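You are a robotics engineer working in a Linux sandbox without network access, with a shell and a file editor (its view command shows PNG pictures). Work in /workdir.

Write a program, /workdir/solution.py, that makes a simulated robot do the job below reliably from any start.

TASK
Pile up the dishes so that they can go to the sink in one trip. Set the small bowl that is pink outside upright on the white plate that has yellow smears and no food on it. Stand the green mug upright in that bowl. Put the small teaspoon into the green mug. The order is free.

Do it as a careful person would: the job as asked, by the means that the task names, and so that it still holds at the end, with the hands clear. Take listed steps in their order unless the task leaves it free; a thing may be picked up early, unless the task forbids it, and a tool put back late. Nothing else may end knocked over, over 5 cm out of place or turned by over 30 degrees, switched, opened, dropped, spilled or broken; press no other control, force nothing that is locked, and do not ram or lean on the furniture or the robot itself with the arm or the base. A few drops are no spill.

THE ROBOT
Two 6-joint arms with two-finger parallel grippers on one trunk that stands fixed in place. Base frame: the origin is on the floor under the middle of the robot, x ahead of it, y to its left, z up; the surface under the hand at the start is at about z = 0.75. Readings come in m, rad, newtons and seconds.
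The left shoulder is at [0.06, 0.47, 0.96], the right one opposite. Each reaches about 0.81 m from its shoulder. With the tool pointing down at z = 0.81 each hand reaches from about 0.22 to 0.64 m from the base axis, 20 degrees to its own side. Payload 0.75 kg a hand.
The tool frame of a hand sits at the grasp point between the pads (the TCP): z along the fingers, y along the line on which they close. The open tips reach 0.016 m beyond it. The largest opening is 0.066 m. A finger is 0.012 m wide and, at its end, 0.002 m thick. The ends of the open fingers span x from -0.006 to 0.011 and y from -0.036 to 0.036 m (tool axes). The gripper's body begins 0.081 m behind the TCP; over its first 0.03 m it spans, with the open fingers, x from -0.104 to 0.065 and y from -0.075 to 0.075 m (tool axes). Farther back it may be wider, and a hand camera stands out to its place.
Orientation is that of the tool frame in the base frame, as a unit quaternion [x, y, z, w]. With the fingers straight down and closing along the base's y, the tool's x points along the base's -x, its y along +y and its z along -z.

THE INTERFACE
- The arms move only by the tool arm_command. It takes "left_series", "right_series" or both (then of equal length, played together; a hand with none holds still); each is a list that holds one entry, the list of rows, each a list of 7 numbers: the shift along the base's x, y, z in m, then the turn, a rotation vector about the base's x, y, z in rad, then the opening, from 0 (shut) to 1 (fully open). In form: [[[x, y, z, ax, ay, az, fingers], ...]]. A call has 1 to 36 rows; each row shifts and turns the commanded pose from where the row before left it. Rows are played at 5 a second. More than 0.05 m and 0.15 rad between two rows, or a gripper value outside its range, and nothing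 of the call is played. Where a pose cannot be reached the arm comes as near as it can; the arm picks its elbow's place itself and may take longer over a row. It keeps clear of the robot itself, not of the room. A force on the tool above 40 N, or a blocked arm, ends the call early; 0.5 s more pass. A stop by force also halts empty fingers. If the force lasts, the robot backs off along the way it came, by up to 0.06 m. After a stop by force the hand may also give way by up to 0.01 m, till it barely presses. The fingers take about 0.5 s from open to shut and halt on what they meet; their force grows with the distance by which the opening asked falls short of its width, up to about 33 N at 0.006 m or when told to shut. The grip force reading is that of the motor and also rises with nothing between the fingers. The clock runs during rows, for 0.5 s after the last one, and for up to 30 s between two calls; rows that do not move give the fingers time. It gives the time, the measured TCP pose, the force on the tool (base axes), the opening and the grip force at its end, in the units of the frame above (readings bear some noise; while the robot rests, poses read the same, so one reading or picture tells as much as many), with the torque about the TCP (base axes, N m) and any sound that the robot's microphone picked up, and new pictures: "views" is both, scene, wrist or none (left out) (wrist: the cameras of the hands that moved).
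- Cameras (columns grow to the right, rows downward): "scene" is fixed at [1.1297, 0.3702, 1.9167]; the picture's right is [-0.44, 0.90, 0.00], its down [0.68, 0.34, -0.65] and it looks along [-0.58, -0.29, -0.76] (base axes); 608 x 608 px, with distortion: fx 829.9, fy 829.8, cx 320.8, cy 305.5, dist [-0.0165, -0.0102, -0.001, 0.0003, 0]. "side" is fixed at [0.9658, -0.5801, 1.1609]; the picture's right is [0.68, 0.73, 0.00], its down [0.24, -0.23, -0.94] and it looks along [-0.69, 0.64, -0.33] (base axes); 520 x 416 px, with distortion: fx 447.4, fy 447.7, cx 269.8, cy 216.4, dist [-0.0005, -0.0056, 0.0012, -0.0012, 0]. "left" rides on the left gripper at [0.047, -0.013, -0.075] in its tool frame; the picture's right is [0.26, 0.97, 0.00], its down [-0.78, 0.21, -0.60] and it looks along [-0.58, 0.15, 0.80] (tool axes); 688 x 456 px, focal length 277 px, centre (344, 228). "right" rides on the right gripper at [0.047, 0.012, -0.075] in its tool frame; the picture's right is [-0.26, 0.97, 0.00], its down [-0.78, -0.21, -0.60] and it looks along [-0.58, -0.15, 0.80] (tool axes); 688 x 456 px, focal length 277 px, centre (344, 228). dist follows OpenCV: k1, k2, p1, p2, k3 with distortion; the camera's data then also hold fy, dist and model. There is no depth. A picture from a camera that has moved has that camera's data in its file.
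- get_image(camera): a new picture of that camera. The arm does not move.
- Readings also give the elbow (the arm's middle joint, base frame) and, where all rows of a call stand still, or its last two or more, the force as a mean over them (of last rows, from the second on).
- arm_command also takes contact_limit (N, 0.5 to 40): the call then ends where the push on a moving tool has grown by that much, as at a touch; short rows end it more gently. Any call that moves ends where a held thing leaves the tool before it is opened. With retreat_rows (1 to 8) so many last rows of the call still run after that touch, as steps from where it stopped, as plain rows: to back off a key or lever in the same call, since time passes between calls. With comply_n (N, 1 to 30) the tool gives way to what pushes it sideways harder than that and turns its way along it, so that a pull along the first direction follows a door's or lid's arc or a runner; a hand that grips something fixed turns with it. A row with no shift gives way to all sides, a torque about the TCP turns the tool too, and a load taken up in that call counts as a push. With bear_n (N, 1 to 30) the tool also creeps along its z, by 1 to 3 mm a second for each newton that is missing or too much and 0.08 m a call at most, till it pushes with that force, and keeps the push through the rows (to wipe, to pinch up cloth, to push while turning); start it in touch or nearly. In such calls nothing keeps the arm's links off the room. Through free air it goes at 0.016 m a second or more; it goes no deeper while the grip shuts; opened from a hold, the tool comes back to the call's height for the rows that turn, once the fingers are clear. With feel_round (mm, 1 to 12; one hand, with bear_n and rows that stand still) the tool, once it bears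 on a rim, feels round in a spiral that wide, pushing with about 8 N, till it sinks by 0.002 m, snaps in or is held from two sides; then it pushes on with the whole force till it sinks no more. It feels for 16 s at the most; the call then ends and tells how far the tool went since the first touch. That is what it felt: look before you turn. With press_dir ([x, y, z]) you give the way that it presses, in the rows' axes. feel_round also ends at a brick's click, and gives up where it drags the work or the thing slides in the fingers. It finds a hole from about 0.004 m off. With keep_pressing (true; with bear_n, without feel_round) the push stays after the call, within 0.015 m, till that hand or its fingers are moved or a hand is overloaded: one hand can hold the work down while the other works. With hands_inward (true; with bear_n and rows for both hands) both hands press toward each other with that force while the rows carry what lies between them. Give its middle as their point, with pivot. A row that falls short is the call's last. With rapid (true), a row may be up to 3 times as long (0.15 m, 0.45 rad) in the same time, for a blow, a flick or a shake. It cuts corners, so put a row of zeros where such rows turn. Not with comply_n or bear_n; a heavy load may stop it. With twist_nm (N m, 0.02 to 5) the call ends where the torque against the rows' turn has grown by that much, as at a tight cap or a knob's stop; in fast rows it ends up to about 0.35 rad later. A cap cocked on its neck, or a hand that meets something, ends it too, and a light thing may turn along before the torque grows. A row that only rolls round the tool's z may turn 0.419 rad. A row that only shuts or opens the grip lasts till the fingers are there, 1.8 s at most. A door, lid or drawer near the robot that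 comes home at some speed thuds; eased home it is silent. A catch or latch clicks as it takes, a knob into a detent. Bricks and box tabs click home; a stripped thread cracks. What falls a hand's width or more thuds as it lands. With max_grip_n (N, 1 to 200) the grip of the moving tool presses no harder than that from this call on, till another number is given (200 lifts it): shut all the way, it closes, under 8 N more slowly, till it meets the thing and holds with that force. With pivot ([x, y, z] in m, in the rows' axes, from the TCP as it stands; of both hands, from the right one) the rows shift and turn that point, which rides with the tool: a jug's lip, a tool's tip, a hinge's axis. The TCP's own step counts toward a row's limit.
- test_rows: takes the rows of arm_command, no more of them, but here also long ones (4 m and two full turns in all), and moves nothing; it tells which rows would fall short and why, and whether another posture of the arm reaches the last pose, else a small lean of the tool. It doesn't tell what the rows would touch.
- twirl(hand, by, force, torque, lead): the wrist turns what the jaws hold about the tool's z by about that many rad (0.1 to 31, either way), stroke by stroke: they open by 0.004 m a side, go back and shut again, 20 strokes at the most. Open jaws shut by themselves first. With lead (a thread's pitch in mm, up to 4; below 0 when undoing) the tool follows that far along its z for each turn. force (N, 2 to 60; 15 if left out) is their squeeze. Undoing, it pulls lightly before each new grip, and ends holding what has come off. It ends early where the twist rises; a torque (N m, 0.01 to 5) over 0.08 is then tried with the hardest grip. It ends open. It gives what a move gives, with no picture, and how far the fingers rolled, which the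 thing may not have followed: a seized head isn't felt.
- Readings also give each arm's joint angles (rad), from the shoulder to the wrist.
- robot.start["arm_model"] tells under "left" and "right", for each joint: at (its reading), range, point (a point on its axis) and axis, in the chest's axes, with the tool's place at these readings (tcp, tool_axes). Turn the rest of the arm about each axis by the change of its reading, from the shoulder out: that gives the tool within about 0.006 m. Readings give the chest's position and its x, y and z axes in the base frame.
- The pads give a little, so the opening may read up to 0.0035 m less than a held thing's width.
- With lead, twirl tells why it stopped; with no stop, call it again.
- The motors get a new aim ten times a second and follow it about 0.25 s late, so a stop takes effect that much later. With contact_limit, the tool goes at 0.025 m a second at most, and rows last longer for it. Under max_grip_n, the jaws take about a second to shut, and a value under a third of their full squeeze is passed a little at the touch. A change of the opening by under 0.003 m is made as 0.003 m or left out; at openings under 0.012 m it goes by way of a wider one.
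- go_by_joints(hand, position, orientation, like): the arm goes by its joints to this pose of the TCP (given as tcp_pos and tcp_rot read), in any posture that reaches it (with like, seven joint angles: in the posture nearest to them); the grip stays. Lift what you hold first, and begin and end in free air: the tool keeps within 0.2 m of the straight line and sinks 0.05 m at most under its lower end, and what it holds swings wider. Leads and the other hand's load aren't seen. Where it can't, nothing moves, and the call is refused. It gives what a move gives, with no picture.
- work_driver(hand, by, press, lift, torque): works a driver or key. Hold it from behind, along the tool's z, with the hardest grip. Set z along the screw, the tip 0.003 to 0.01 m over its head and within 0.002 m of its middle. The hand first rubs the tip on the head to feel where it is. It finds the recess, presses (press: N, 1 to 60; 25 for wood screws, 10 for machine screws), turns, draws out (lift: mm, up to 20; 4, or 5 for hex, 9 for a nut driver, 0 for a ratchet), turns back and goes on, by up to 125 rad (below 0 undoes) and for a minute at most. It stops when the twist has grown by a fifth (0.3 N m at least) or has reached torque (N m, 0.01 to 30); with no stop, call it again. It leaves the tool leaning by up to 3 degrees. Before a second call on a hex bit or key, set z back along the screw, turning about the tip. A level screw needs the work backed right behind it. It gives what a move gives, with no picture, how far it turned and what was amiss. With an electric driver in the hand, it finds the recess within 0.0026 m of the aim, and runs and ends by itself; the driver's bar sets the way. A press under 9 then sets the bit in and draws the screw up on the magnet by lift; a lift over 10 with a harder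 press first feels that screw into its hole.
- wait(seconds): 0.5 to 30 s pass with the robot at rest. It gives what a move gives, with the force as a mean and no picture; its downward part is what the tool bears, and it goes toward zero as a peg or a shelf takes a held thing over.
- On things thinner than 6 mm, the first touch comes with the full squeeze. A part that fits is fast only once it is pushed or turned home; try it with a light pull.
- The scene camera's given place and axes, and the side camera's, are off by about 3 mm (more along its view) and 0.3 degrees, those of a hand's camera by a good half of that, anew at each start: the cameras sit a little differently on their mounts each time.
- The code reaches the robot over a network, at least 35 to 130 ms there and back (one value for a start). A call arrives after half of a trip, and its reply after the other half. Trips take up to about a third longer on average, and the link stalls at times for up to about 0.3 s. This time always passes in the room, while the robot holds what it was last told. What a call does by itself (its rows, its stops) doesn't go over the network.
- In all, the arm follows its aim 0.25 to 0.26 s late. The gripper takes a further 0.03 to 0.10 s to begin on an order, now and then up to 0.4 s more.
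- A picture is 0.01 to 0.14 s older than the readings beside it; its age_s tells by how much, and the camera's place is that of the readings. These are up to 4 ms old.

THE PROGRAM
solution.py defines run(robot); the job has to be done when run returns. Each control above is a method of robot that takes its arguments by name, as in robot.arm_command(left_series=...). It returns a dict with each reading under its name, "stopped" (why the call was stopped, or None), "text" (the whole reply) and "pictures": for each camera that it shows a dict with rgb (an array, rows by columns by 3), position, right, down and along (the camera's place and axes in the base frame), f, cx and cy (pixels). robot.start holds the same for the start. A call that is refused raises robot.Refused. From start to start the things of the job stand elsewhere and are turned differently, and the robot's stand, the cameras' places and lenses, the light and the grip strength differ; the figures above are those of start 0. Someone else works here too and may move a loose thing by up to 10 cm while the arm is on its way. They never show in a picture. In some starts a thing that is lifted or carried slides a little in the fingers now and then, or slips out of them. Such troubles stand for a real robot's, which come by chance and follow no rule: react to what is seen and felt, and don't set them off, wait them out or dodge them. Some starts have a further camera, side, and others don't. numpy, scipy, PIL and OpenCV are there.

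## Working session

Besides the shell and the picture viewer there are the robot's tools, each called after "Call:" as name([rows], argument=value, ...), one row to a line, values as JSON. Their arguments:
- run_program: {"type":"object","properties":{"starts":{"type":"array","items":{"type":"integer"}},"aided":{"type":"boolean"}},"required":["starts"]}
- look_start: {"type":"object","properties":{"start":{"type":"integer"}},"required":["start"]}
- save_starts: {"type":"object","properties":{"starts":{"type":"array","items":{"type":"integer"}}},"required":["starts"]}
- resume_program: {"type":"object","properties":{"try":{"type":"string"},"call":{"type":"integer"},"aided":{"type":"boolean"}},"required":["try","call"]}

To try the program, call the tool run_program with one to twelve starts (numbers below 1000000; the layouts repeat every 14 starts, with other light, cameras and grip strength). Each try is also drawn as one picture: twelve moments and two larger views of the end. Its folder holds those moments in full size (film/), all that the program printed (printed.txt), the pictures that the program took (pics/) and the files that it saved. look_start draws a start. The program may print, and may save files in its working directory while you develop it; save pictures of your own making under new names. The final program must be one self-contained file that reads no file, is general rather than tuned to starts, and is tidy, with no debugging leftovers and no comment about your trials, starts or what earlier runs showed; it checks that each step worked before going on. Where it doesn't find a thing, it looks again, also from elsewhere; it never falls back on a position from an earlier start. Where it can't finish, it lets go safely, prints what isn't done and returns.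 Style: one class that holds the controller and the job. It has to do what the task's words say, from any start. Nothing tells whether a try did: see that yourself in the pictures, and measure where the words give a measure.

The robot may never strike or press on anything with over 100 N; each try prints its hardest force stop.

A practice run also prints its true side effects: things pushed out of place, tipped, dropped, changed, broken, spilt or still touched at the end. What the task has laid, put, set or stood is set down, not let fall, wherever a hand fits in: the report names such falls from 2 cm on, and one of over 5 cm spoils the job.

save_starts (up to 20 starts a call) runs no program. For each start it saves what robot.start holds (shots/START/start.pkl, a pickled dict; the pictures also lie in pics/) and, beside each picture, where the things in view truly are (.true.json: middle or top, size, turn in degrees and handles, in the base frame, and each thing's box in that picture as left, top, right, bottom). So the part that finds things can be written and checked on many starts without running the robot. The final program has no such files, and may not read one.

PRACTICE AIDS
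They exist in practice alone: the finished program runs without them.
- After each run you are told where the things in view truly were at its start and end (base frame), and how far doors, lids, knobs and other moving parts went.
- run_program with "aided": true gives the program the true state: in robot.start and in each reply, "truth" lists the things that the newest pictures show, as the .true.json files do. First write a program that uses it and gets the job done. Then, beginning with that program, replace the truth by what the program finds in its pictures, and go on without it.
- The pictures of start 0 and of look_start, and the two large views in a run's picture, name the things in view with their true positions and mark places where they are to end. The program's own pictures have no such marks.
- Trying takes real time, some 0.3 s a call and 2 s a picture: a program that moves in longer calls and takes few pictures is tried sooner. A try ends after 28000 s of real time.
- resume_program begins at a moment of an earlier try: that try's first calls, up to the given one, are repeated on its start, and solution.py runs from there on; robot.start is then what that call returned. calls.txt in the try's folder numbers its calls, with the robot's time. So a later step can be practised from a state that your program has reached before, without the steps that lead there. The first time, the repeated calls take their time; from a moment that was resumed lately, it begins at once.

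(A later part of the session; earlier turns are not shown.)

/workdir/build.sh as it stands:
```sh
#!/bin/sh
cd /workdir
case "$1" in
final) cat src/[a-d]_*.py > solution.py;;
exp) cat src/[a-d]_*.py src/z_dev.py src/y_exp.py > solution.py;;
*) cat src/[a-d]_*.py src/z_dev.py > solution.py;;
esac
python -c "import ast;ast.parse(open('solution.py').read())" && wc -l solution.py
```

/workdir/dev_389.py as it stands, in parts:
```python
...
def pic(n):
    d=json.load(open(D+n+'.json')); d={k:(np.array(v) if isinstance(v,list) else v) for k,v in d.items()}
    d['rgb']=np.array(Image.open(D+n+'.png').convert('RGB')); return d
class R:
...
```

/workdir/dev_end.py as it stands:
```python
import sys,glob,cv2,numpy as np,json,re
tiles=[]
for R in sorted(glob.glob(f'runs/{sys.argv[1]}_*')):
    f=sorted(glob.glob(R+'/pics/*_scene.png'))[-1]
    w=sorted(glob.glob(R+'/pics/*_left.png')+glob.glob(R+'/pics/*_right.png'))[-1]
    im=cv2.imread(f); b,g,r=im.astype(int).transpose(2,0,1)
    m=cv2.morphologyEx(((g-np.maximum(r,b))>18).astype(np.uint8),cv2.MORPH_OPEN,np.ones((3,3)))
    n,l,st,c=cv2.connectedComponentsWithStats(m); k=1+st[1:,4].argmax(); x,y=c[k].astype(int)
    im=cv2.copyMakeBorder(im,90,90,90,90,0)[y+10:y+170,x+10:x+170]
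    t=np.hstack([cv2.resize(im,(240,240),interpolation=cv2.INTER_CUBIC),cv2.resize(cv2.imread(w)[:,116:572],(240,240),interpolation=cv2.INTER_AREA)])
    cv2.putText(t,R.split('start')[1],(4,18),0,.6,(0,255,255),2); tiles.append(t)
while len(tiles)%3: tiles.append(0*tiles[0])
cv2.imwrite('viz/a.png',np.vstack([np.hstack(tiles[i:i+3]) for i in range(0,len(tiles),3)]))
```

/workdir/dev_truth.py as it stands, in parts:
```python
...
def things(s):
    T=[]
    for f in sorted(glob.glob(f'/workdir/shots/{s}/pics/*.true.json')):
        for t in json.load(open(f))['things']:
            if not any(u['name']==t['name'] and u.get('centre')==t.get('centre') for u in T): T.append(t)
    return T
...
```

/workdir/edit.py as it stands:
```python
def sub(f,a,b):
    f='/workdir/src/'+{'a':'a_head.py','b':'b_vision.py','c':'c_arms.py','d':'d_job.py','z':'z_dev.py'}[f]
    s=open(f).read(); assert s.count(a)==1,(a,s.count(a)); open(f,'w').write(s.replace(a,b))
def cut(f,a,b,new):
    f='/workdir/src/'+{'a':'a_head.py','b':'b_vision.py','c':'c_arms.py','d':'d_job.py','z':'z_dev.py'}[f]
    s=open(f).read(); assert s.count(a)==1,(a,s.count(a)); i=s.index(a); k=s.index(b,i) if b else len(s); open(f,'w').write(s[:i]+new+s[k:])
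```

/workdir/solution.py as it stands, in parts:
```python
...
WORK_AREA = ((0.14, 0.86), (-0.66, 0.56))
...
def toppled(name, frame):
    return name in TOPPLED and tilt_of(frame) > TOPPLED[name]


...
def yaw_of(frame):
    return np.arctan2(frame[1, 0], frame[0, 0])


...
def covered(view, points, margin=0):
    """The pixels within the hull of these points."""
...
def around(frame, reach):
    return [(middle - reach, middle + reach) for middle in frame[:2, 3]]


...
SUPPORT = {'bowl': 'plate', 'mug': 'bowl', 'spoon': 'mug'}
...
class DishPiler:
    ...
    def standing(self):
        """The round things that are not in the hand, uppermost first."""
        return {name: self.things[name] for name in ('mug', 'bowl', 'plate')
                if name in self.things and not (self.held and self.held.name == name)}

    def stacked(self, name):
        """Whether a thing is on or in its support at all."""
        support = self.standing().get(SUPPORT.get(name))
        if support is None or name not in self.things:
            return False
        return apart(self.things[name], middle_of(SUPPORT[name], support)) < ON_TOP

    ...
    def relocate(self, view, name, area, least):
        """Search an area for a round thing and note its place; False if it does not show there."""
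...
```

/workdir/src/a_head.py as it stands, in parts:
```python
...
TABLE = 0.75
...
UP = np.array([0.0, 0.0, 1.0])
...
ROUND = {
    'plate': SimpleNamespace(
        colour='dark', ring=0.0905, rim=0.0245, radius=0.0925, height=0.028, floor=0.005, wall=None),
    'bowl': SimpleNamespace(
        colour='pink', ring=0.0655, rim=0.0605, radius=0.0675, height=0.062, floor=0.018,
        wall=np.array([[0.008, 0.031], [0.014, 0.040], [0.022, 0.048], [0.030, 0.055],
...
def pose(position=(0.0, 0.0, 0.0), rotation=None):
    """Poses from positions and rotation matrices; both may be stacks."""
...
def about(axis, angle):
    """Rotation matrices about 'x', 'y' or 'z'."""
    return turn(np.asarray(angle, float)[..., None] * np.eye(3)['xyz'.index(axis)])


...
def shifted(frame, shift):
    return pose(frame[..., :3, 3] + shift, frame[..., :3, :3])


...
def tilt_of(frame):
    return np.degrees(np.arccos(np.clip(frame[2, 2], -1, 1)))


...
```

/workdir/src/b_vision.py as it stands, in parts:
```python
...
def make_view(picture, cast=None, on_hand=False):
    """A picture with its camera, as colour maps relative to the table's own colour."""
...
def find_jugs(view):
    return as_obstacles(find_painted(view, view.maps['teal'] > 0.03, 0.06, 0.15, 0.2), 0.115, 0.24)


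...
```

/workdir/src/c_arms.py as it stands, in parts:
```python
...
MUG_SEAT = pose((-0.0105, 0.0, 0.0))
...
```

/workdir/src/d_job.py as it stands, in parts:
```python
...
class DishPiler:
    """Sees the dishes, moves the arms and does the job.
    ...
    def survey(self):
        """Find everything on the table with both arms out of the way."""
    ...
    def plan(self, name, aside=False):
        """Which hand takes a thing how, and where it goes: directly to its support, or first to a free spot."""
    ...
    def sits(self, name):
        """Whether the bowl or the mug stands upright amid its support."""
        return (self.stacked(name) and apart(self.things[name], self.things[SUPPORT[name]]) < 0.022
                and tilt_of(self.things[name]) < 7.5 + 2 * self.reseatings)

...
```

View /workdir/viz/b.png

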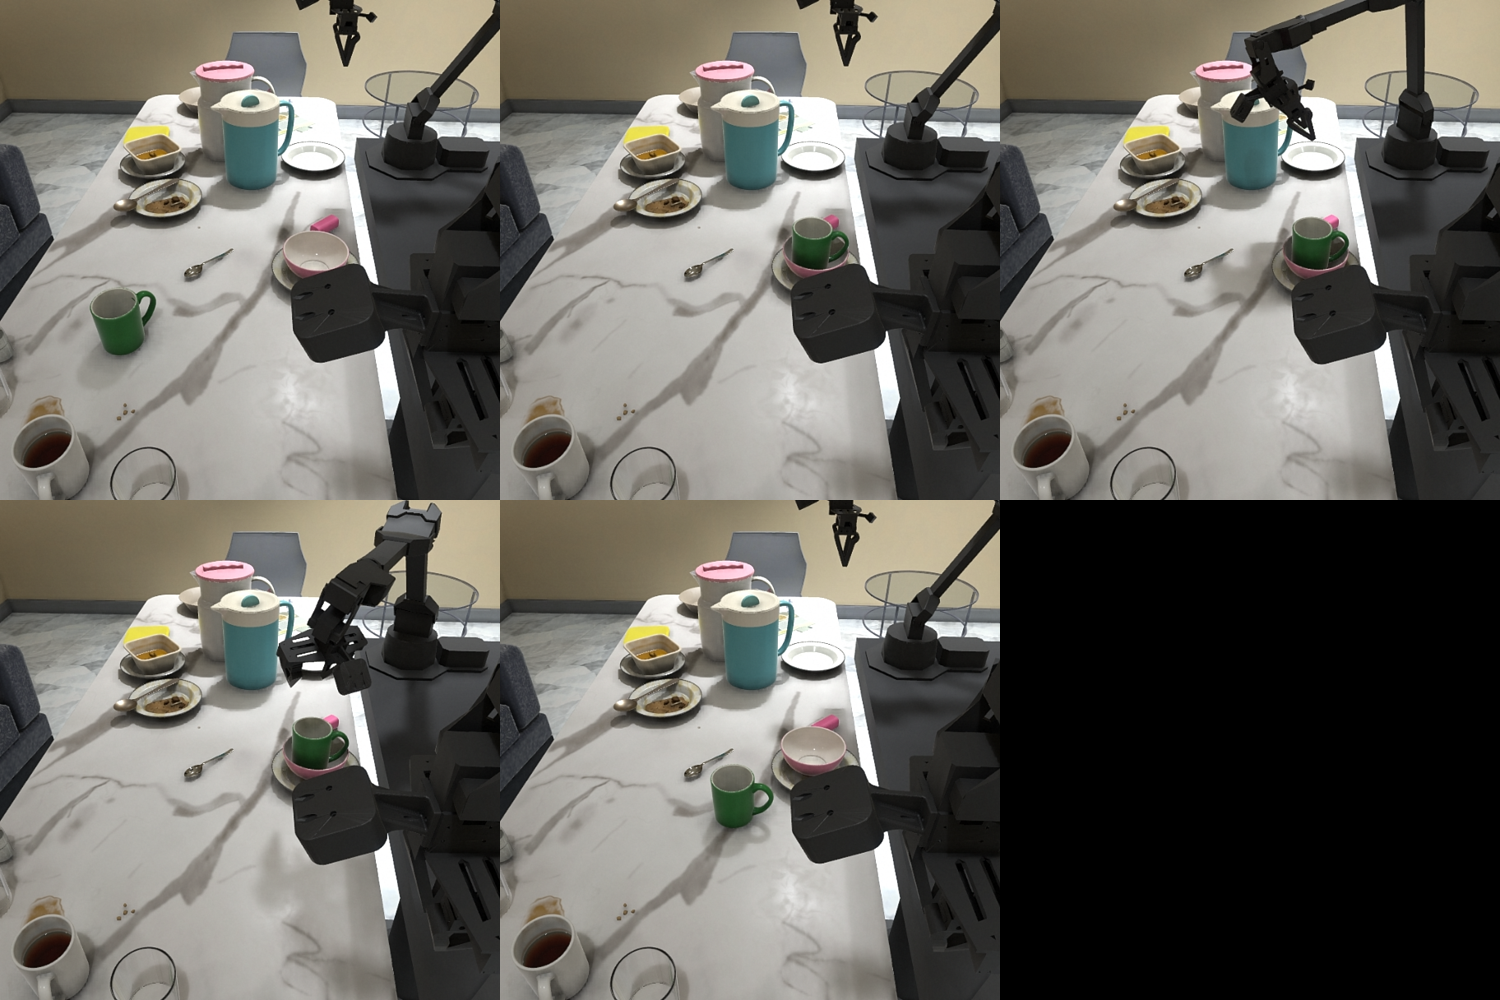

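```bash
cd /workdir && grep -n "def park" -A22 solution.py; grep -n "^PARK\|^REST\|^WORK_AREA\|^HOME" -A2 solution.py; grep -n "def vantage" -A34 solution.py; grep -n "def search" -A26 solution.py; grep -n "def look" -A30 solution.py; cat runs/084_start389/pics/099_scene.json | head -c 700
```

```text
1145:    def park(self, hand):
1146-        if np.abs(self.joints[hand] - PARKED).max() > 0.1:
1147-            self.travel(hand, PARKED)
1148-
1149-    def land(self, hand, expected, beyond):
1150-        """Lower the tool in short steps till it is borne, or is `beyond` the height at which it should be.
1151-        The push that builds up is taken off again. Gives how far above that height the tool ends."""
1152-        heights = [self.tool(hand)[2, 3]]
1153-        while heights[-1] > expected - beyond:
1154-            self.follow(hand, self.solve(hand, shifted(self.tool(hand), -0.004 * UP)), 0.01)
1155-            heights.append(self.tool(hand)[2, 3])
1156-            steps = 2 if heights[-1] < expected + 0.007 else 4
1157-            if len(heights) > steps and (sunk := heights[-1 - steps] - heights[-1]) < 0.0015 * steps:
1158-                self.send(hand, np.r_[(0.004 * steps - sunk) * UP, 0.0, 0.0, 0.0][None])
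1159-                break
1160-        return heights[-1] - expected
1161-
1162-    # ---- seeing
1163-
1164-    def snap(self, camera):
1165-        picture = self.robot.get_image(camera=camera)['pictures'][camera]
1166-        view = make_view(picture, self.casts.get(camera), camera in HANDS)
1167-        self.casts[camera] = view.cast
19:WORK_AREA = ((0.14, 0.86), (-0.66, 0.56))
20-SPOON_AREA = ((0.22, 0.8), (-0.55, 0.5))
21-LEVEL = (0.01, 0.01, 1e-5, 1e-5, 1e-5, 1e-5)
--
756:PARKED = np.array([0.0, -0.55, 1.95, 0.0, 1.74, 0.0])
757-
758-
1825:    def vantage(self, target, distance):
1826-        """Look down on a point with the camera of whichever hand gets there best."""
1827-        yaw, tilt, short = grid(circle(24), np.radians([10, 20, 30, 40, 50]), (0.0, 0.18, 0.36)).T
1828-        cameras = target + distance * (UP + short[:, None] * heading(yaw))
1829-        tools = pose(cameras, about('z', yaw) @ about('y', np.pi + tilt)) @ pose(-CAMERA)
1830-        room = clearance(placed(tools, np.r_[BODY, FINGERS]), self.obstacles())
1831-        joints = {hand: self.solve(hand, tools) for hand in HANDS}
1832-        costs = {hand: strain(angles) + 0.3 * stretch(angles) + (tilt - 0.45 - short) ** 2 + short + 9 * (room < 0.04)
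1833-                 for hand, angles in joints.items()}
1834-        hand = min(HANDS, key=lambda hand: costs[hand].min())
1835-        if costs[hand].min() > 1.3:
1836-            return None
1837-        self.park(HANDS[hand == 'left'])
1838-        self.opening[hand] = 1.0
1839-        self.swing(hand, tools[costs[hand].argmin()])
1840-        return self.look(hand)
1841-
1842-    def search(self, name):
1843-        """Look for a thing from above with the hands' cameras, from other places the second time.
1844-        Faint likenesses of the spoon in the scene picture come first; the hand checks them as it draws near."""
1845-        if name == 'spoon' and len(self.false_spoons) < 2 and self.note_spoon(self.bare_table, SPOON_AREA, 0.28):
1846-            return
1847-        offset = self.vain_searches * np.array([0.07, 0.1, 0.0])
1848-        for target in shifted(on_level(((0.33, 0.6), (-0.3, 0.31)), 0.2), offset):
1849-            seen, area = self.vantage(target[:3, 3], 0.32), around(target, 0.32)
1850-            if seen and name == 'spoon' and self.note_spoon(seen.wrist, area):
1851-                return
1852-            if seen and name in ROUND and self.relocate(seen.wrist, name, area, 0.3):
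1853-                self.rest_on_support(seen.wrist, name)
1854-                return
1855-        self.false_spoons = []
1856-        self.vain_searches += 1
1857-        raise RuntimeError(f'the {name} was not found')
1858-
1859-    def sits(self, name):
550:def searched(score, start, covariance):
551-    """The best scoring values within a prior, found by ever narrower sampling round the best so far."""
552-    random, root = np.random.default_rng(0), np.linalg.cholesky(covariance)
553-    best = np.zeros((1, len(start)))
554-    for scale, slack, count in ((1.3, 7, 2400), (0.5, 4, 900), (0.3, 4, 500), (0.17, 2, 400), (0.09, 2, 400)):
555-        steps = scale * random.standard_normal((count, len(start)))
556-        tries = np.r_[best, best[random.integers(len(best), size=count)] + steps]
557-        best = tries[np.argsort(0.005 * np.square(tries).sum(1) - score(start + tries @ root.T, slack))[:16]]
558-    return start + root @ best[:4].mean(0)
559-
560-
561-def best_pose(score, frames, spreads):
562-    """The best scoring of the poses frames(x), for unknowns x with these spreads."""
563-    prior = np.diag(np.square(spreads))
564-    return frames(searched(lambda x, slack: score(frames(x), slack), np.zeros(len(spreads)), prior))
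565-
566-
567-def joint_evidence(views, name, frames, slack):
568-    """The evidence of several views, in which a hand's close view counts double."""
569-    return sum(2 * evidence(view, name, frames, slack) if view.on_hand else evidence(view, name, frames, slack // 2)
570-               for view in views)
571-
572-
573-def rocked(views, name, frame, prior):
574-    """The pose that the views bear out best, of a dish that is shifted and turned about its middle within a prior."""
575-    def frames(changes):
576-        return nudged(middle_of(name, frame), changes) @ pose(-ROUND[name].height / 2 * UP)
--
1842:    def search(self, name):
1843-        """Look for a thing from above with the hands' cameras, from other places the second time.
1844-        Faint likenesses of the spoon in the scene picture come first; the hand checks them as it draws near."""
1845-        if name == 'spoon' and len(self.false_spoons) < 2 and self.note_spoon(self.bare_table, SPOON_AREA, 0.28):
1846-            return
1847-        offset = self.vain_searches * np.array([0.07, 0.1, 0.0])
1848-        for target in shifted(on_level(((0.33, 0.6), (-0.3, 0.31)), 0.2), offset):
1849-            seen, area = self.vantage(target[:3, 3], 0.32), around(target, 0.32)
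1850-            if seen and name == 'spoon' and self.note_spoon(seen.wrist, area):
1851-                return
1852-            if seen and name in ROUND and self.relocate(seen.wrist, name, area, 0.3):
1853-                self.rest_on_support(seen.wrist, name)
1854-                return
1855-        self.false_spoons = []
1856-        self.vain_searches += 1
1857-        raise RuntimeError(f'the {name} was not found')
1858-
1859-    def sits(self, name):
1860-        """Whether the bowl or the mug stands upright amid its support."""
1861-        return (self.stacked(name) and apart(self.things[name], self.things[SUPPORT[name]]) < 0.022
1862-                and tilt_of(self.things[name]) < 7.5 + 2 * self.reseatings)
1863-
1864-    def peer_into_mug(self):
1865-        """Whether the spoon shows in the mug from any of a few places above it."""
1866-        for distance, aside in ((0.16, 0.0), (0.15, 0.025), (0.15, -0.025)):
1867-            seen = self.vantage(self.things['mug'][:3, 3] + (0.0, aside, ROUND['mug'].height), distance)
1868-            if seen and (spoon := spoon_in_mug(seen.wrist, self.things['mug'])) is not None:
1350:    def look(self, hand):
1351-        """Fit the hand's true pose, what it holds and what stands around to the scene picture
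1352-        and the hand's own. Gives both views and the names of the round things that they bear out."""
1353-        scene, wrist = self.snap('scene'), self.snap(hand)
1354-        read, error, doubt = forward(hand, self.joints[hand]), self.error[hand], self.grown_doubt(hand)
1355-        held = self.held if self.held and self.held.name in ROUND else None
1356-
1357-        # First roughly, one unknown after the other.
1358-        background = wrist
1359-        if held:
1360-            slide, in_hand = self.slide_in_hand(nudged(read, error), wrist)
1361-            self.things[held.name] = nudged(read, error) @ nudged(np.eye(4), slide) @ held.pose
1362-            background = behind(wrist, {held.name: self.things[held.name]}, 4)
1363-        self.track_moved(scene)
1364-        standing = self.standing()
1365-
1366-        def agreement(errors, slack):
1367-            cameras = nudged(read, errors) @ wrist.mount
1368-            return sum(evidence(background, name, np.broadcast_to(frame, cameras.shape), slack, cameras)
1369-                       for name, frame in standing.items())
1370-
1371-        rough = searched(agreement, error, doubt)
1372-        wrist.camera = background.camera = nudged(read, rough) @ wrist.mount
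1373-        self.refit_leaning(scene, background)
1374-        standing = self.standing()
1375-        if held:
1376-            # The hand's camera shows too little of the dish to tell a slide by itself.
1377-            slide = self.slide_in_hand(nudged(read, rough), scene, wrist)[0]
1378-            self.things[held.name] = nudged(read, rough) @ nudged(np.eye(4), slide) @ held.pose
1379-        names = list(standing) + ([held.name] if held else [])
1380-        seen = self.sightings((scene, wrist), names)
{"position": [0.3639, 0.6807, 1.4237], "right": [-0.9983, -0.0584, 0.0], "down": [-0.0363, 0.6207, -0.7832], "along": [0.0457, -0.7819, -0.6218], "f": 586.3, "cx": 320.8, "cy": 305.5, "fy": 586.3, "dist": [-0.0165, -0.0102, -0.001, 0.0003, 0], "model": "radial", "age_s": 0.035}
```

```bash
cd /workdir && cat > dev_389b.py <<'E'
exec(open('dev_389.py').read().split("r=R();")[0])
r=R(); j=DishPiler(r); j.park=lambda h:None
for h,n in (('left','004_left'),('right','005_right')):
    print(h, np.round(find_jugs(make_view(pic(n),None,True)),3))
j.jugs=np.concatenate([find_jugs(make_view(pic(n),None,True)) for n in ('004_left','005_right')])
def show(n): print(n,{k:(np.round(v[:3,3],3).tolist(), round(float(tilt_of(v)))) for k,v in j.things.items()})
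for n in ('006','046','099'):
    r.n=n+'_scene'
    if n=='046': j.things['bowl']=shifted(j.things['plate'],0.006*UP)
    if n=='099': j.things['mug']=pose(j.things['bowl'][:3,3]+ROUND['bowl'].floor*UP,about('z',np.radians(150)))@MUG_SEAT
    j.survey(); show(n)
j.things['mug']=pose(np.array([0.455,0.03,TABLE]))
for n in range(146,156):
    r.n=f'{n}_scene'; j.survey(); show(n)
    try: p=j.plan('bowl'); print(p.way,p.cost,p.hand, j.sits('bowl'))
    except RuntimeError as e: print(e)
print(np.round(j.clutter,3)[np.linalg.norm(j.clutter[:,:2]-j.things['plate'][:2,3],axis=1)<0.3])
E
timeout 100 python dev_389b.py
```

```text
left []
right [[ 0.47  -0.525  0.115  0.99 ]]
006 {'mug': ([0.653, 0.109, 0.75], 0), 'bowl': ([0.421, 0.152, 0.75], 0), 'plate': ([0.3, -0.088, 0.75], 0), 'spoon': ([0.528, -0.109, 0.75], 0)}
046 {'mug': ([0.653, 0.109, 0.75], 0), 'bowl': ([0.303, -0.095, 0.755], 0), 'plate': ([0.299, -0.089, 0.75], 0), 'spoon': ([0.528, -0.109, 0.75], 0)}
099 {'mug': ([0.31, -0.129, 0.75], 0), 'plate': ([0.747, -0.523, 0.75], 0), 'spoon': ([0.528, -0.109, 0.75], 0)}
146 {'mug': ([0.458, 0.033, 0.75], 0), 'plate': ([0.747, -0.523, 0.75], 0), 'bowl': ([0.307, -0.117, 0.75], 0), 'spoon': ([0.53, -0.105, 0.75], 0)}
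no hand can bring the bowl to the plate
147 {'mug': ([0.458, 0.033, 0.75], 0), 'plate': ([0.747, -0.523, 0.75], 0), 'bowl': ([0.307, -0.117, 0.75], 0), 'spoon': ([0.53, -0.105, 0.75], 0)}
no hand can bring the bowl to the plate
148 {'mug': ([0.458, 0.033, 0.75], 0), 'plate': ([0.747, -0.523, 0.75], 0), 'bowl': ([0.307, -0.117, 0.75], 0), 'spoon': ([0.53, -0.105, 0.75], 0)}
no hand can bring the bowl to the plate
149 {'mug': ([0.458, 0.033, 0.75], 0), 'plate': ([0.747, -0.523, 0.75], 0), 'bowl': ([0.307, -0.116, 0.75], 0), 'spoon': ([0.53, -0.105, 0.75], 0)}
no hand can bring the bowl to the plate
150 {'mug': ([0.458, 0.033, 0.75], 0), 'plate': ([0.747, -0.523, 0.75], 0), 'bowl': ([0.307, -0.117, 0.75], 0), 'spoon': ([0.53, -0.105, 0.75], 0)}
no hand can bring the bowl to the plate
151 {'mug': ([0.458, 0.033, 0.75], 0), 'plate': ([0.747, -0.523, 0.75], 0), 'bowl': ([0.307, -0.116, 0.75], 0), 'spoon': ([0.53, -0.105, 0.75], 0)}
no hand can bring the bowl to the plate
152 {'mug': ([0.458, 0.033, 0.75], 0), 'plate': ([0.747, -0.523, 0.75], 0), 'bowl': ([0.307, -0.116, 0.75], 0), 'spoon': ([0.53, -0.105, 0.75], 0)}
no hand can bring the bowl to the plate
153 {'mug': ([0.458, 0.033, 0.75], 0), 'plate': ([0.747, -0.523, 0.75], 0), 'bowl': ([0.307, -0.116, 0.75], 0), 'spoon': ([0.529, -0.105, 0.75], 0)}
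no hand can bring the bowl to the plate
154 {'mug': ([0.458, 0.033, 0.75], 0), 'plate': ([0.747, -0.523, 0.75], 0), 'bowl': ([0.307, -0.116, 0.75], 0), 'spoon': ([0.53, -0.105, 0.75], 0)}
no hand can bring the bowl to the plate
155 {'mug': ([0.458, 0.033, 0.75], 0), 'plate': ([0.747, -0.523, 0.75], 0), 'bowl': ([0.307, -0.116, 0.75], 0), 'spoon': ([0.53, -0.105, 0.75], 0)}
no hand can bring the bowl to the plate
[[ 0.47  -0.525  0.115  0.99 ]
 [ 0.673 -0.34   0.1    0.795]
 [ 0.47  -0.51   0.115  0.99 ]]
```

```bash
cd /workdir && cat > ed_cov.py <<'E'
from edit import sub
sub('d', '''            if not self.relocate(view, name, WORK_AREA, 0.2):
                self.things.pop(name, None)
''', '''            if self.covered(name):
                # It may be hidden, and cannot have gone far.
                self.relocate(view, name, around(known, 0.15), 0.2)
            elif not self.relocate(view, name, WORK_AREA, 0.2):
                self.things.pop(name, None)
''')
sub('d', '''    def seated(self, name):
''', '''    def covered(self, name):
        """Whether another dish stands on or in this one."""
        return any(SUPPORT.get(upper) == name and self.stacked(upper) and not toppled(upper, frame)
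                   for upper, frame in self.standing().items())

    def seated(self, name):
''')
E
PYTHONPATH=/workdir python ed_cov.py && ./build.sh final && diff bak/final_084.py solution.py; cat > dev_389c.py <<'E'
exec(open('dev_389.py').read().split("r=R();")[0])
def show(n): print(n,{k:(np.round(v[:3,3],3).tolist(), round(float(tilt_of(v))), round(float(np.degrees(yaw_of(v))))) for k,v in j.things.items()}, j.sits('bowl'), j.sits('mug'))
for yaw in (150,180,200):
    r=R(); j=DishPiler(r); j.park=lambda h:None
    j.jugs=np.concatenate([find_jugs(make_view(pic(n),None,True)) for n in ('004_left','005_right')])
    for n in ('006','046','099','101','104'):
        r.n=n+'_scene'
        if n=='046': j.things['bowl']=shifted(j.things['plate'],0.006*UP)
        if n=='099':
            j.things['mug']=pose(j.things['bowl'][:3,3]+ROUND['bowl'].floor*UP,about('z',np.radians(yaw)))@MUG_SEAT; j.handle_votes[:]=0
        j.survey()
        if n>'05': show(n)
E
timeout 100 python dev_389c.py
```

```text
1943 solution.py
1184a1185,1189
>     def covered(self, name):
>         """Whether another dish stands on or in this one."""
>         return any(SUPPORT.get(upper) == name and self.stacked(upper) and not toppled(upper, frame)
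>                    for upper, frame in self.standing().items())
> 
1305c1310,1313
<             if not self.relocate(view, name, WORK_AREA, 0.2):
---
>             if self.covered(name):
>                 # It may be hidden, and cannot have gone far.
>                 self.relocate(view, name, around(known, 0.15), 0.2)
>             elif not self.relocate(view, name, WORK_AREA, 0.2):
099 {'mug': ([0.314, -0.104, 0.774], 3, -180), 'bowl': ([0.304, -0.096, 0.755], 0, 0), 'plate': ([0.299, -0.089, 0.75], 0, 0), 'spoon': ([0.528, -0.109, 0.75], 0, 52)} True True
101 {'mug': ([0.314, -0.094, 0.774], 2, -180), 'bowl': ([0.303, -0.095, 0.755], 0, 0), 'plate': ([0.299, -0.089, 0.75], 0, 0), 'spoon': ([0.528, -0.106, 0.75], 0, 53)} True True
104 {'mug': ([0.314, -0.094, 0.774], 2, -175), 'bowl': ([0.303, -0.095, 0.755], 0, 0), 'plate': ([0.299, -0.089, 0.75], 0, 0), 'spoon': ([0.528, -0.109, 0.75], 0, 52)} True True
099 {'mug': ([0.315, -0.096, 0.774], 2, -175), 'bowl': ([0.304, -0.097, 0.755], 0, 0), 'plate': ([0.299, -0.089, 0.75], 0, 0), 'spoon': ([0.528, -0.109, 0.75], 0, 52)} True True
101 {'mug': ([0.314, -0.093, 0.774], 3, -175), 'bowl': ([0.303, -0.095, 0.755], 0, 0), 'plate': ([0.299, -0.089, 0.75], 0, 0), 'spoon': ([0.528, -0.106, 0.75], 0, 53)} True True
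104 {'mug': ([0.315, -0.093, 0.774], 2, -175), 'bowl': ([0.303, -0.095, 0.755], 0, 0), 'plate': ([0.3, -0.089, 0.75], 0, 0), 'spoon': ([0.528, -0.109, 0.75], 0, 52)} True True
099 {'mug': ([0.315, -0.09, 0.774], 3, -175), 'bowl': ([0.304, -0.097, 0.755], 0, 0), 'plate': ([0.299, -0.089, 0.75], 0, 0), 'spoon': ([0.528, -0.109, 0.75], 0, 52)} True True
101 {'mug': ([0.314, -0.093, 0.774], 3, -175), 'bowl': ([0.303, -0.095, 0.755], 0, 0), 'plate': ([0.299, -0.089, 0.75], 0, 0), 'spoon': ([0.528, -0.106, 0.75], 0, 53)} True True
104 {'mug': ([0.315, -0.093, 0.774], 2, -175), 'bowl': ([0.303, -0.095, 0.755], 0, 0), 'plate': ([0.3, -0.089, 0.75], 0, 0), 'spoon': ([0.528, -0.109, 0.75], 0, 52)} True True
```

```bash
cd /workdir && cp solution.py bak/final_085.py && python -c "import ast;ast.parse(open('solution.py').read())" && awk 'length>120' solution.py | wc -l
```

```text
0
```

Call:
run_program(starts=[389,390,391,392,393,394,395,396,397,398,399,400])

```text
start 389: the program ran to its end; ended at 237 s after 139 calls; force stops 0; side effects: none; picture: runs/085_start389/film.png
truly, at the start (base frame, m): small bowl middle [0.422, 0.145, 0.781], turned 34.0 degrees; curry plate middle [0.301, -0.099, 0.764], turned 79.0 degrees; mug middle [0.643, 0.088, 0.797], turned -134.0 degrees; teaspoon middle [0.529, -0.125, 0.757], turned 50.0 degrees; toothpick holder middle [0.279, -0.261, 0.764], turned -46.0 degrees; holder cap middle [0.255, -0.284, 0.764], turned -49.0 degrees; jug lid middle [0.482, -0.502, 0.97], turned 28.0 degrees
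truly, at the end (base frame, m): small bowl middle [0.304, -0.099, 0.786], turned 30.0 degrees; curry plate middle [0.301, -0.099, 0.764], turned 79.0 degrees; mug middle [0.295, -0.099, 0.821], turned -167.0 degrees; teaspoon middle [0.327, -0.104, 0.844], turned 141.0 degrees; jug lid middle [0.482, -0.502, 0.97], turned 28.0 degrees; water jug middle [0.46, -0.514, 0.859], turned 28.0 degrees; yoghurt plate middle [0.296, -0.605, 0.764], turned -15.0 degrees; jug lid middle [0.551, -0.67, 0.997], turned 2.0 degrees; holder cap middle [0.255, -0.284, 0.764], turned -49.0 degrees; toothpick holder middle [0.279, -0.261, 0.764], turned -46.0 degrees; water jug middle [0.529, -0.671, 0.869], turned 2.0 degrees; tumbler middle [0.53, 0.395, 0.796], turned -90.0 degrees
Trouble: the left arm was stopped: stopped in row 1 (left hand): the held thing left the tool; the commanded pose is now the measured one

start 390: the program ran to its end; ended at 187 s after 120 calls; force stops 0; side effects: none; picture: runs/085_start390/film.png
truly, at the start (base frame, m): small bowl middle [0.432, 0.154, 0.781], turned 103.0 degrees; curry plate middle [0.291, -0.086, 0.764], turned -72.0 degrees; mug middle [0.517, -0.064, 0.797], turned -84.0 degrees; teaspoon middle [0.653, -0.121, 0.757], turned -19.0 degrees; toothpick holder middle [0.279, -0.311, 0.764], turned -46.0 degrees; holder cap middle [0.254, -0.334, 0.764], turned -49.0 degrees; tumbler middle [0.53, 0.345, 0.796], turned -90.0 degrees
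truly, at the end (base frame, m): small bowl middle [0.293, -0.087, 0.786], turned 18.0 degrees; curry plate middle [0.291, -0.086, 0.764], turned -72.0 degrees; mug middle [0.297, -0.095, 0.821], turned -75.0 degrees; teaspoon middle [0.291, -0.064, 0.841], turned -62.0 degrees; jug lid middle [0.482, -0.552, 0.97], turned 28.0 degrees; water jug middle [0.46, -0.564, 0.859], turned 28.0 degrees; holder cap middle [0.254, -0.334, 0.764], turned -49.0 degrees; toothpick holder middle [0.279, -0.311, 0.764], turned -46.0 degrees; yoghurt plate middle [0.296, -0.655, 0.764], turned -15.0 degrees; jug lid middle [0.551, -0.72, 0.997], turned 2.0 degrees; tumbler middle [0.53, 0.345, 0.796], turned -90.0 degrees

start 391: the program ran to its end; ended at 305 s after 195 calls; force stops 0; side effects: none; picture: runs/085_start391/film.png
truly, at the start (base frame, m): small bowl middle [0.342, 0.226, 0.781], turned 90.0 degrees; curry plate middle [0.335, -0.065, 0.764], turned -178.0 degrees; mug middle [0.58, 0.105, 0.797], turned -122.0 degrees; teaspoon middle [0.625, -0.204, 0.757], turned -177.0 degrees; toothpick holder middle [0.279, -0.311, 0.764], turned -46.0 degrees; holder cap middle [0.255, -0.334, 0.764], turned -49.0 degrees; tumbler middle [0.53, 0.345, 0.796], turned -90.0 degrees
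truly, at the end (base frame, m): small bowl middle [0.34, -0.071, 0.786], turned 69.0 degrees; curry plate middle [0.335, -0.065, 0.764], turned -178.0 degrees; mug middle [0.332, -0.072, 0.821], turned -166.0 degrees; teaspoon middle [0.358, -0.05, 0.845], turned -114.0 degrees; jug lid middle [0.482, -0.552, 0.97], turned 28.0 degrees; water jug middle [0.46, -0.564, 0.859], turned 28.0 degrees; holder cap middle [0.255, -0.334, 0.764], turned -49.0 degrees; toothpick holder middle [0.279, -0.311, 0.764], turned -46.0 degrees; yoghurt plate middle [0.296, -0.655, 0.764], turned -15.0 degrees; jug lid middle [0.551, -0.72, 0.997], turned 2.0 degrees; tumbler middle [0.53, 0.345, 0.796], turned -90.0 degrees

start 392: the program ran to its end; ended at 286 s after 194 calls; force stops 0; side effects: none; picture: runs/085_start392/film.png
truly, at the start (base frame, m): small bowl middle [0.427, 0.224, 0.781], turned -115.0 degrees; curry plate middle [0.292, -0.047, 0.764], turned 93.0 degrees; mug middle [0.492, 0.008, 0.797], turned -168.0 degrees; teaspoon middle [0.644, -0.107, 0.757], turned -123.0 degrees; toothpick holder middle [0.279, -0.261, 0.764], turned -46.0 degrees; holder cap middle [0.254, -0.284, 0.764], turned -49.0 degrees; tumbler middle [0.53, 0.395, 0.796], turned -90.0 degrees; bread crumb middle [0.61, 0.25, 0.752], turned -90.0 degrees; jug lid middle [0.482, -0.502, 0.97], turned 28.0 degrees
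truly, at the end (base frame, m): small bowl middle [0.294, -0.047, 0.786], turned -165.0 degrees; curry plate middle [0.292, -0.047, 0.764], turned 93.0 degrees; mug middle [0.286, -0.051, 0.821], turned -168.0 degrees; teaspoon middle [0.32, -0.036, 0.846], turned -112.0 degrees; jug lid middle [0.482, -0.502, 0.97], turned 28.0 degrees; water jug middle [0.46, -0.514, 0.859], turned 28.0 degrees; yoghurt plate middle [0.296, -0.605, 0.764], turned -15.0 degrees; jug lid middle [0.551, -0.67, 0.997], turned 2.0 degrees; holder cap middle [0.254, -0.284, 0.764], turned -49.0 degrees; toothpick holder middle [0.279, -0.261, 0.764], turned -46.0 degrees; tumbler middle [0.53, 0.395, 0.796], turned -90.0 degrees; water jug middle [0.529, -0.671, 0.869], turned 2.0 degrees
Trouble: the right arm was stopped: stopped in row 16 (right hand): the held thing left the tool; the commanded pose is now the measured one

start 393: the program ran to its end; ended at 169 s after 113 calls; force stops 0; side effects: none; picture: runs/085_start393/film.png
truly, at the start (base frame, m): small bowl middle [0.316, 0.138, 0.781], turned -136.0 degrees; curry plate middle [0.348, -0.159, 0.764], turned -64.0 degrees; mug middle [0.606, -0.073, 0.797], turned -130.0 degrees; teaspoon middle [0.613, -0.237, 0.757], turned -27.0 degrees; toothpick holder middle [0.279, -0.361, 0.764], turned -46.0 degrees; holder cap middle [0.255, -0.384, 0.764], turned -49.0 degrees; tumbler middle [0.53, 0.295, 0.796], turned -90.0 degrees; bread crumb middle [0.61, 0.15, 0.752], turned -90.0 degrees; mug middle [0.665, 0.275, 0.797], turned 110.0 degrees
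truly, at the end (base frame, m): small bowl middle [0.353, -0.15, 0.786], turned -135.0 degrees; curry plate middle [0.348, -0.159, 0.764], turned -64.0 degrees; mug middle [0.354, -0.157, 0.822], turned -88.0 degrees; teaspoon middle [0.341, -0.127, 0.844], turned -41.0 degrees; jug lid middle [0.482, -0.602, 0.97], turned 28.0 degrees; holder cap middle [0.255, -0.384, 0.764], turned -49.0 degrees; toothpick holder middle [0.279, -0.361, 0.764], turned -46.0 degrees; water jug middle [0.46, -0.614, 0.859], turned 28.0 degrees; yoghurt plate middle [0.296, -0.705, 0.764], turned -15.0 degrees; jug lid middle [0.551, -0.77, 0.997], turned 2.0 degrees

start 394: the program ran to its end; ended at 230 s after 145 calls; force stops 0; side effects: none; picture: runs/085_start394/film.png
truly, at the start (base frame, m): small bowl middle [0.35, 0.037, 0.781], turned 40.0 degrees; curry plate middle [0.296, -0.202, 0.764], turned 100.0 degrees; mug middle [0.467, 0.056, 0.797], turned 86.0 degrees; teaspoon middle [0.617, -0.111, 0.757], turned -156.0 degrees; tumbler middle [0.48, 0.295, 0.796], turned -90.0 degrees; toothpick holder middle [0.229, -0.361, 0.764], turned -46.0 degrees; holder cap middle [0.204, -0.384, 0.764], turned -49.0 degrees; mug middle [0.615, 0.275, 0.797], turned 110.0 degrees
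truly, at the end (base frame, m): small bowl middle [0.3, -0.192, 0.786], turned 59.0 degrees; curry plate middle [0.296, -0.202, 0.764], turned 100.0 degrees; mug middle [0.301, -0.183, 0.821], turned 81.0 degrees; teaspoon middle [0.289, -0.216, 0.839], turned 65.0 degrees; jug lid middle [0.432, -0.602, 0.97], turned 28.0 degrees; water jug middle [0.41, -0.614, 0.859], turned 28.0 degrees; holder cap middle [0.204, -0.384, 0.764], turned -49.0 degrees; toothpick holder middle [0.229, -0.361, 0.764], turned -46.0 degrees; jug lid middle [0.501, -0.77, 0.997], turned 2.0 degrees; yoghurt plate middle [0.246, -0.705, 0.764], turned -15.0 degrees; tumbler middle [0.48, 0.295, 0.796], turned -90.0 degrees; water jug middle [0.479, -0.771, 0.869], turned 2.0 degrees

start 395: the program ran to its end; ended at 282 s after 187 calls; force stops 0; side effects: none; picture: runs/085_start395/film.png
truly, at the start (base frame, m): small bowl middle [0.277, 0.179, 0.781], turned -153.0 degrees; curry plate middle [0.366, -0.136, 0.764], turned 12.0 degrees; mug middle [0.504, 0.168, 0.797], turned 166.0 degrees; teaspoon middle [0.636, -0.207, 0.757], turned -174.0 degrees; tumbler middle [0.53, 0.345, 0.796], turned -90.0 degrees; bread crumb middle [0.61, 0.2, 0.752], turned -90.0 degrees; mug middle [0.665, 0.325, 0.797], turned 110.0 degrees; toothpick holder middle [0.279, -0.311, 0.764], turned -46.0 degrees; holder cap middle [0.255, -0.334, 0.764], turned -49.0 degrees
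truly, at the end (base frame, m): small bowl middle [0.368, -0.141, 0.786], turned -108.0 degrees; curry plate middle [0.366, -0.136, 0.764], turned 12.0 degrees; mug middle [0.361, -0.138, 0.821], turned 149.0 degrees; teaspoon middle [0.375, -0.167, 0.842], turned 92.0 degrees; jug lid middle [0.482, -0.552, 0.97], turned 28.0 degrees; water jug middle [0.46, -0.564, 0.859], turned 28.0 degrees; holder cap middle [0.255, -0.334, 0.764], turned -49.0 degrees; toothpick holder middle [0.279, -0.311, 0.764], turned -46.0 degrees; yoghurt plate middle [0.296, -0.655, 0.764], turned -15.0 degrees; jug lid middle [0.551, -0.72, 0.997], turned 2.0 degrees; tumbler middle [0.53, 0.345, 0.796], turned -90.0 degrees
Trouble: the left arm was stopped: stopped in row 4 (left hand): the held thing left the tool; the commanded pose is now the measured one

start 396: the program ran to its end; ended at 240 s after 162 calls; force stops 0; side effects: none; picture: runs/085_start396/film.png
truly, at the start (base frame, m): small bowl middle [0.412, 0.218, 0.781], turned 51.0 degrees; curry plate middle [0.35, -0.026, 0.764], turned 2.0 degrees; mug middle [0.589, 0.112, 0.797], turned -91.0 degrees; teaspoon middle [0.541, -0.087, 0.757], turned -175.0 degrees; toothpick holder middle [0.279, -0.261, 0.764], turned -46.0 degrees; holder cap middle [0.255, -0.284, 0.764], turned -49.0 degrees; jug lid middle [0.482, -0.502, 0.97], turned 28.0 degrees
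truly, at the end (base frame, m): small bowl middle [0.349, -0.027, 0.786], turned 33.0 degrees; curry plate middle [0.35, -0.026, 0.764], turned 2.0 degrees; mug middle [0.345, -0.035, 0.821], turned -120.0 degrees; teaspoon middle [0.354, 0.007, 0.848], turned -121.0 degrees; jug lid middle [0.482, -0.502, 0.97], turned 28.0 degrees; water jug middle [0.46, -0.514, 0.859], turned 28.0 degrees; yoghurt plate middle [0.296, -0.605, 0.764], turned -15.0 degrees; jug lid middle [0.551, -0.67, 0.997], turned 2.0 degrees; holder cap middle [0.255, -0.284, 0.764], turned -49.0 degrees; toothpick holder middle [0.279, -0.261, 0.764], turned -46.0 degrees; tumbler middle [0.53, 0.395, 0.796], turned -90.0 degrees; water jug middle [0.529, -0.671, 0.869], turned 2.0 degrees

start 397: the program ran to its end; ended at 181 s after 123 calls; force stops 0; side effects: none; picture: runs/085_start397/film.png
truly, at the start (base frame, m): small bowl middle [0.389, 0.251, 0.781], turned 11.0 degrees; curry plate middle [0.382, -0.108, 0.764], turned -100.0 degrees; mug middle [0.454, 0.084, 0.797], turned -3.0 degrees; teaspoon middle [0.619, -0.108, 0.757], turned 7.0 degrees; tumbler middle [0.53, 0.345, 0.796], turned -90.0 degrees; toothpick holder middle [0.279, -0.311, 0.764], turned -46.0 degrees; holder cap middle [0.255, -0.334, 0.764], turned -49.0 degrees; bread crumb middle [0.61, 0.2, 0.752], turned -90.0 degrees; bread crumb middle [0.617, 0.211, 0.752], turned 10.0 degrees; mug middle [0.665, 0.325, 0.797], turned 110.0 degrees
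truly, at the end (base frame, m): small bowl middle [0.384, -0.112, 0.786], turned 25.0 degrees; curry plate middle [0.382, -0.108, 0.764], turned -100.0 degrees; mug middle [0.393, -0.11, 0.822], turned -1.0 degrees; teaspoon middle [0.358, -0.102, 0.844], turned -46.0 degrees; jug lid middle [0.482, -0.552, 0.97], turned 28.0 degrees; water jug middle [0.46, -0.564, 0.859], turned 28.0 degrees; holder cap middle [0.255, -0.334, 0.764], turned -49.0 degrees; toothpick holder middle [0.279, -0.311, 0.764], turned -46.0 degrees; yoghurt plate middle [0.296, -0.655, 0.764], turned -15.0 degrees; jug lid middle [0.551, -0.72, 0.997], turned 2.0 degrees; tumbler middle [0.53, 0.345, 0.796], turned -90.0 degrees; water jug middle [0.529, -0.721, 0.869], turned 2.0 degrees

start 398: the program ran to its end; ended at 230 s after 162 calls; force stops 0; side effects: none; picture: runs/085_start398/film.png
truly, at the start (base frame, m): small bowl middle [0.33, 0.241, 0.781], turned 34.0 degrees; curry plate middle [0.288, -0.006, 0.764], turned -61.0 degrees; mug middle [0.659, 0.148, 0.797], turned 59.0 degrees; teaspoon middle [0.577, -0.072, 0.757], turned -107.0 degrees; toothpick holder middle [0.279, -0.211, 0.764], turned -46.0 degrees; holder cap middle [0.255, -0.234, 0.764], turned -49.0 degrees; tumbler middle [0.53, 0.445, 0.796], turned -90.0 degrees; jug lid middle [0.482, -0.452, 0.97], turned 28.0 degrees; bread crumb middle [0.61, 0.3, 0.752], turned -90.0 degrees; bread crumb middle [0.617, 0.311, 0.752], turned 10.0 degrees; chicken scrap middle [0.63, -0.282, 0.765], turned -117.0 degrees
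truly, at the end (base frame, m): small bowl middle [0.288, -0.008, 0.786], turned 20.0 degrees; curry plate middle [0.288, -0.006, 0.764], turned -61.0 degrees; mug middle [0.295, -0.012, 0.821], turned -28.0 degrees; teaspoon middle [0.274, 0.012, 0.841], turned -83.0 degrees; jug lid middle [0.482, -0.452, 0.97], turned 28.0 degrees; water jug middle [0.46, -0.464, 0.859], turned 28.0 degrees; jug lid middle [0.551, -0.62, 0.997], turned 2.0 degrees; yoghurt plate middle [0.296, -0.555, 0.764], turned -15.0 degrees; water jug middle [0.529, -0.621, 0.869], turned 2.0 degrees; holder cap middle [0.255, -0.234, 0.764], turned -49.0 degrees; tumbler middle [0.53, 0.445, 0.796], turned -90.0 degrees; toothpick holder middle [0.279, -0.211, 0.764], turned -46.0 degrees

start 399: the program ran to its end; ended at 165 s after 110 calls; force stops 0; side effects: none; picture: runs/085_start399/film.png
truly, at the start (base frame, m): small bowl middle [0.257, 0.155, 0.781], turned 169.0 degrees; curry plate middle [0.286, -0.118, 0.764], turned -103.0 degrees; mug middle [0.519, 0.141, 0.797], turned 76.0 degrees; teaspoon middle [0.576, -0.16, 0.757], turned -47.0 degrees; tumbler middle [0.53, 0.345, 0.796], turned -90.0 degrees; toothpick holder middle [0.279, -0.311, 0.764], turned -46.0 degrees; holder cap middle [0.254, -0.334, 0.764], turned -49.0 degrees; bread crumb middle [0.61, 0.2, 0.752], turned -90.0 degrees; bread crumb middle [0.617, 0.211, 0.752], turned 10.0 degrees; mug middle [0.665, 0.325, 0.797], turned 110.0 degrees
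truly, at the end (base frame, m): small bowl middle [0.283, -0.121, 0.786], turned -171.0 degrees; curry plate middle [0.286, -0.118, 0.764], turned -103.0 degrees; mug middle [0.292, -0.125, 0.821], turned -15.0 degrees; teaspoon middle [0.262, -0.11, 0.84], turned -70.0 degrees; jug lid middle [0.482, -0.552, 0.97], turned 28.0 degrees; water jug middle [0.46, -0.564, 0.859], turned 28.0 degrees; holder cap middle [0.254, -0.334, 0.764], turned -49.0 degrees; toothpick holder middle [0.279, -0.311, 0.764], turned -46.0 degrees; yoghurt plate middle [0.296, -0.655, 0.764], turned -15.0 degrees; jug lid middle [0.551, -0.72, 0.997], turned 2.0 degrees

start 400: the program ran to its end; ended at 251 s after 157 calls; force stops 1, the hardest at 40 N; side effects: none; picture: runs/085_start400/film.png
truly, at the start (base frame, m): small bowl middle [0.278, 0.146, 0.781], turned 94.0 degrees; curry plate middle [0.34, -0.224, 0.764], turned -120.0 degrees; mug middle [0.648, -0.099, 0.797], turned -139.0 degrees; teaspoon middle [0.621, -0.366, 0.757], turned -177.0 degrees; tumbler middle [0.53, 0.245, 0.796], turned -90.0 degrees; toothpick holder middle [0.278, -0.411, 0.764], turned -46.0 degrees; holder cap middle [0.254, -0.434, 0.764], turned -49.0 degrees; mug middle [0.665, 0.225, 0.797], turned 110.0 degrees
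truly, at the end (base frame, m): small bowl middle [0.336, -0.213, 0.786], turned 90.0 degrees; curry plate middle [0.34, -0.224, 0.764], turned -120.0 degrees; mug middle [0.335, -0.221, 0.822], turned -100.0 degrees; teaspoon middle [0.353, -0.197, 0.844], turned -167.0 degrees; jug lid middle [0.482, -0.652, 0.97], turned 28.0 degrees; holder cap middle [0.254, -0.434, 0.764], turned -49.0 degrees; toothpick holder middle [0.278, -0.411, 0.764], turned -46.0 degrees; water jug middle [0.46, -0.664, 0.859], turned 28.0 degrees; yoghurt plate middle [0.296, -0.755, 0.764], turned -15.0 degrees
```

```bash
cd /workdir && cmp solution.py bak/final_085.py && echo same && python dev_end.py 085; grep -H . runs/085_start*/printed.txt | cut -c1-160; grep -n "open(\|np.load\|imread\|imwrite" solution.py | head
```

```text
same
runs/085_start389/printed.txt:Trouble: the left arm was stopped: stopped in row 1 (left hand): the held thing left the tool; the commanded pose is now the measu
runs/085_start392/printed.txt:Trouble: the right arm was stopped: stopped in row 16 (right hand): the held thing left the tool; the commanded pose is now the me
runs/085_start395/printed.txt:Trouble: the left arm was stopped: stopped in row 4 (left hand): the held thing left the tool; the commanded pose is now the measu
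```

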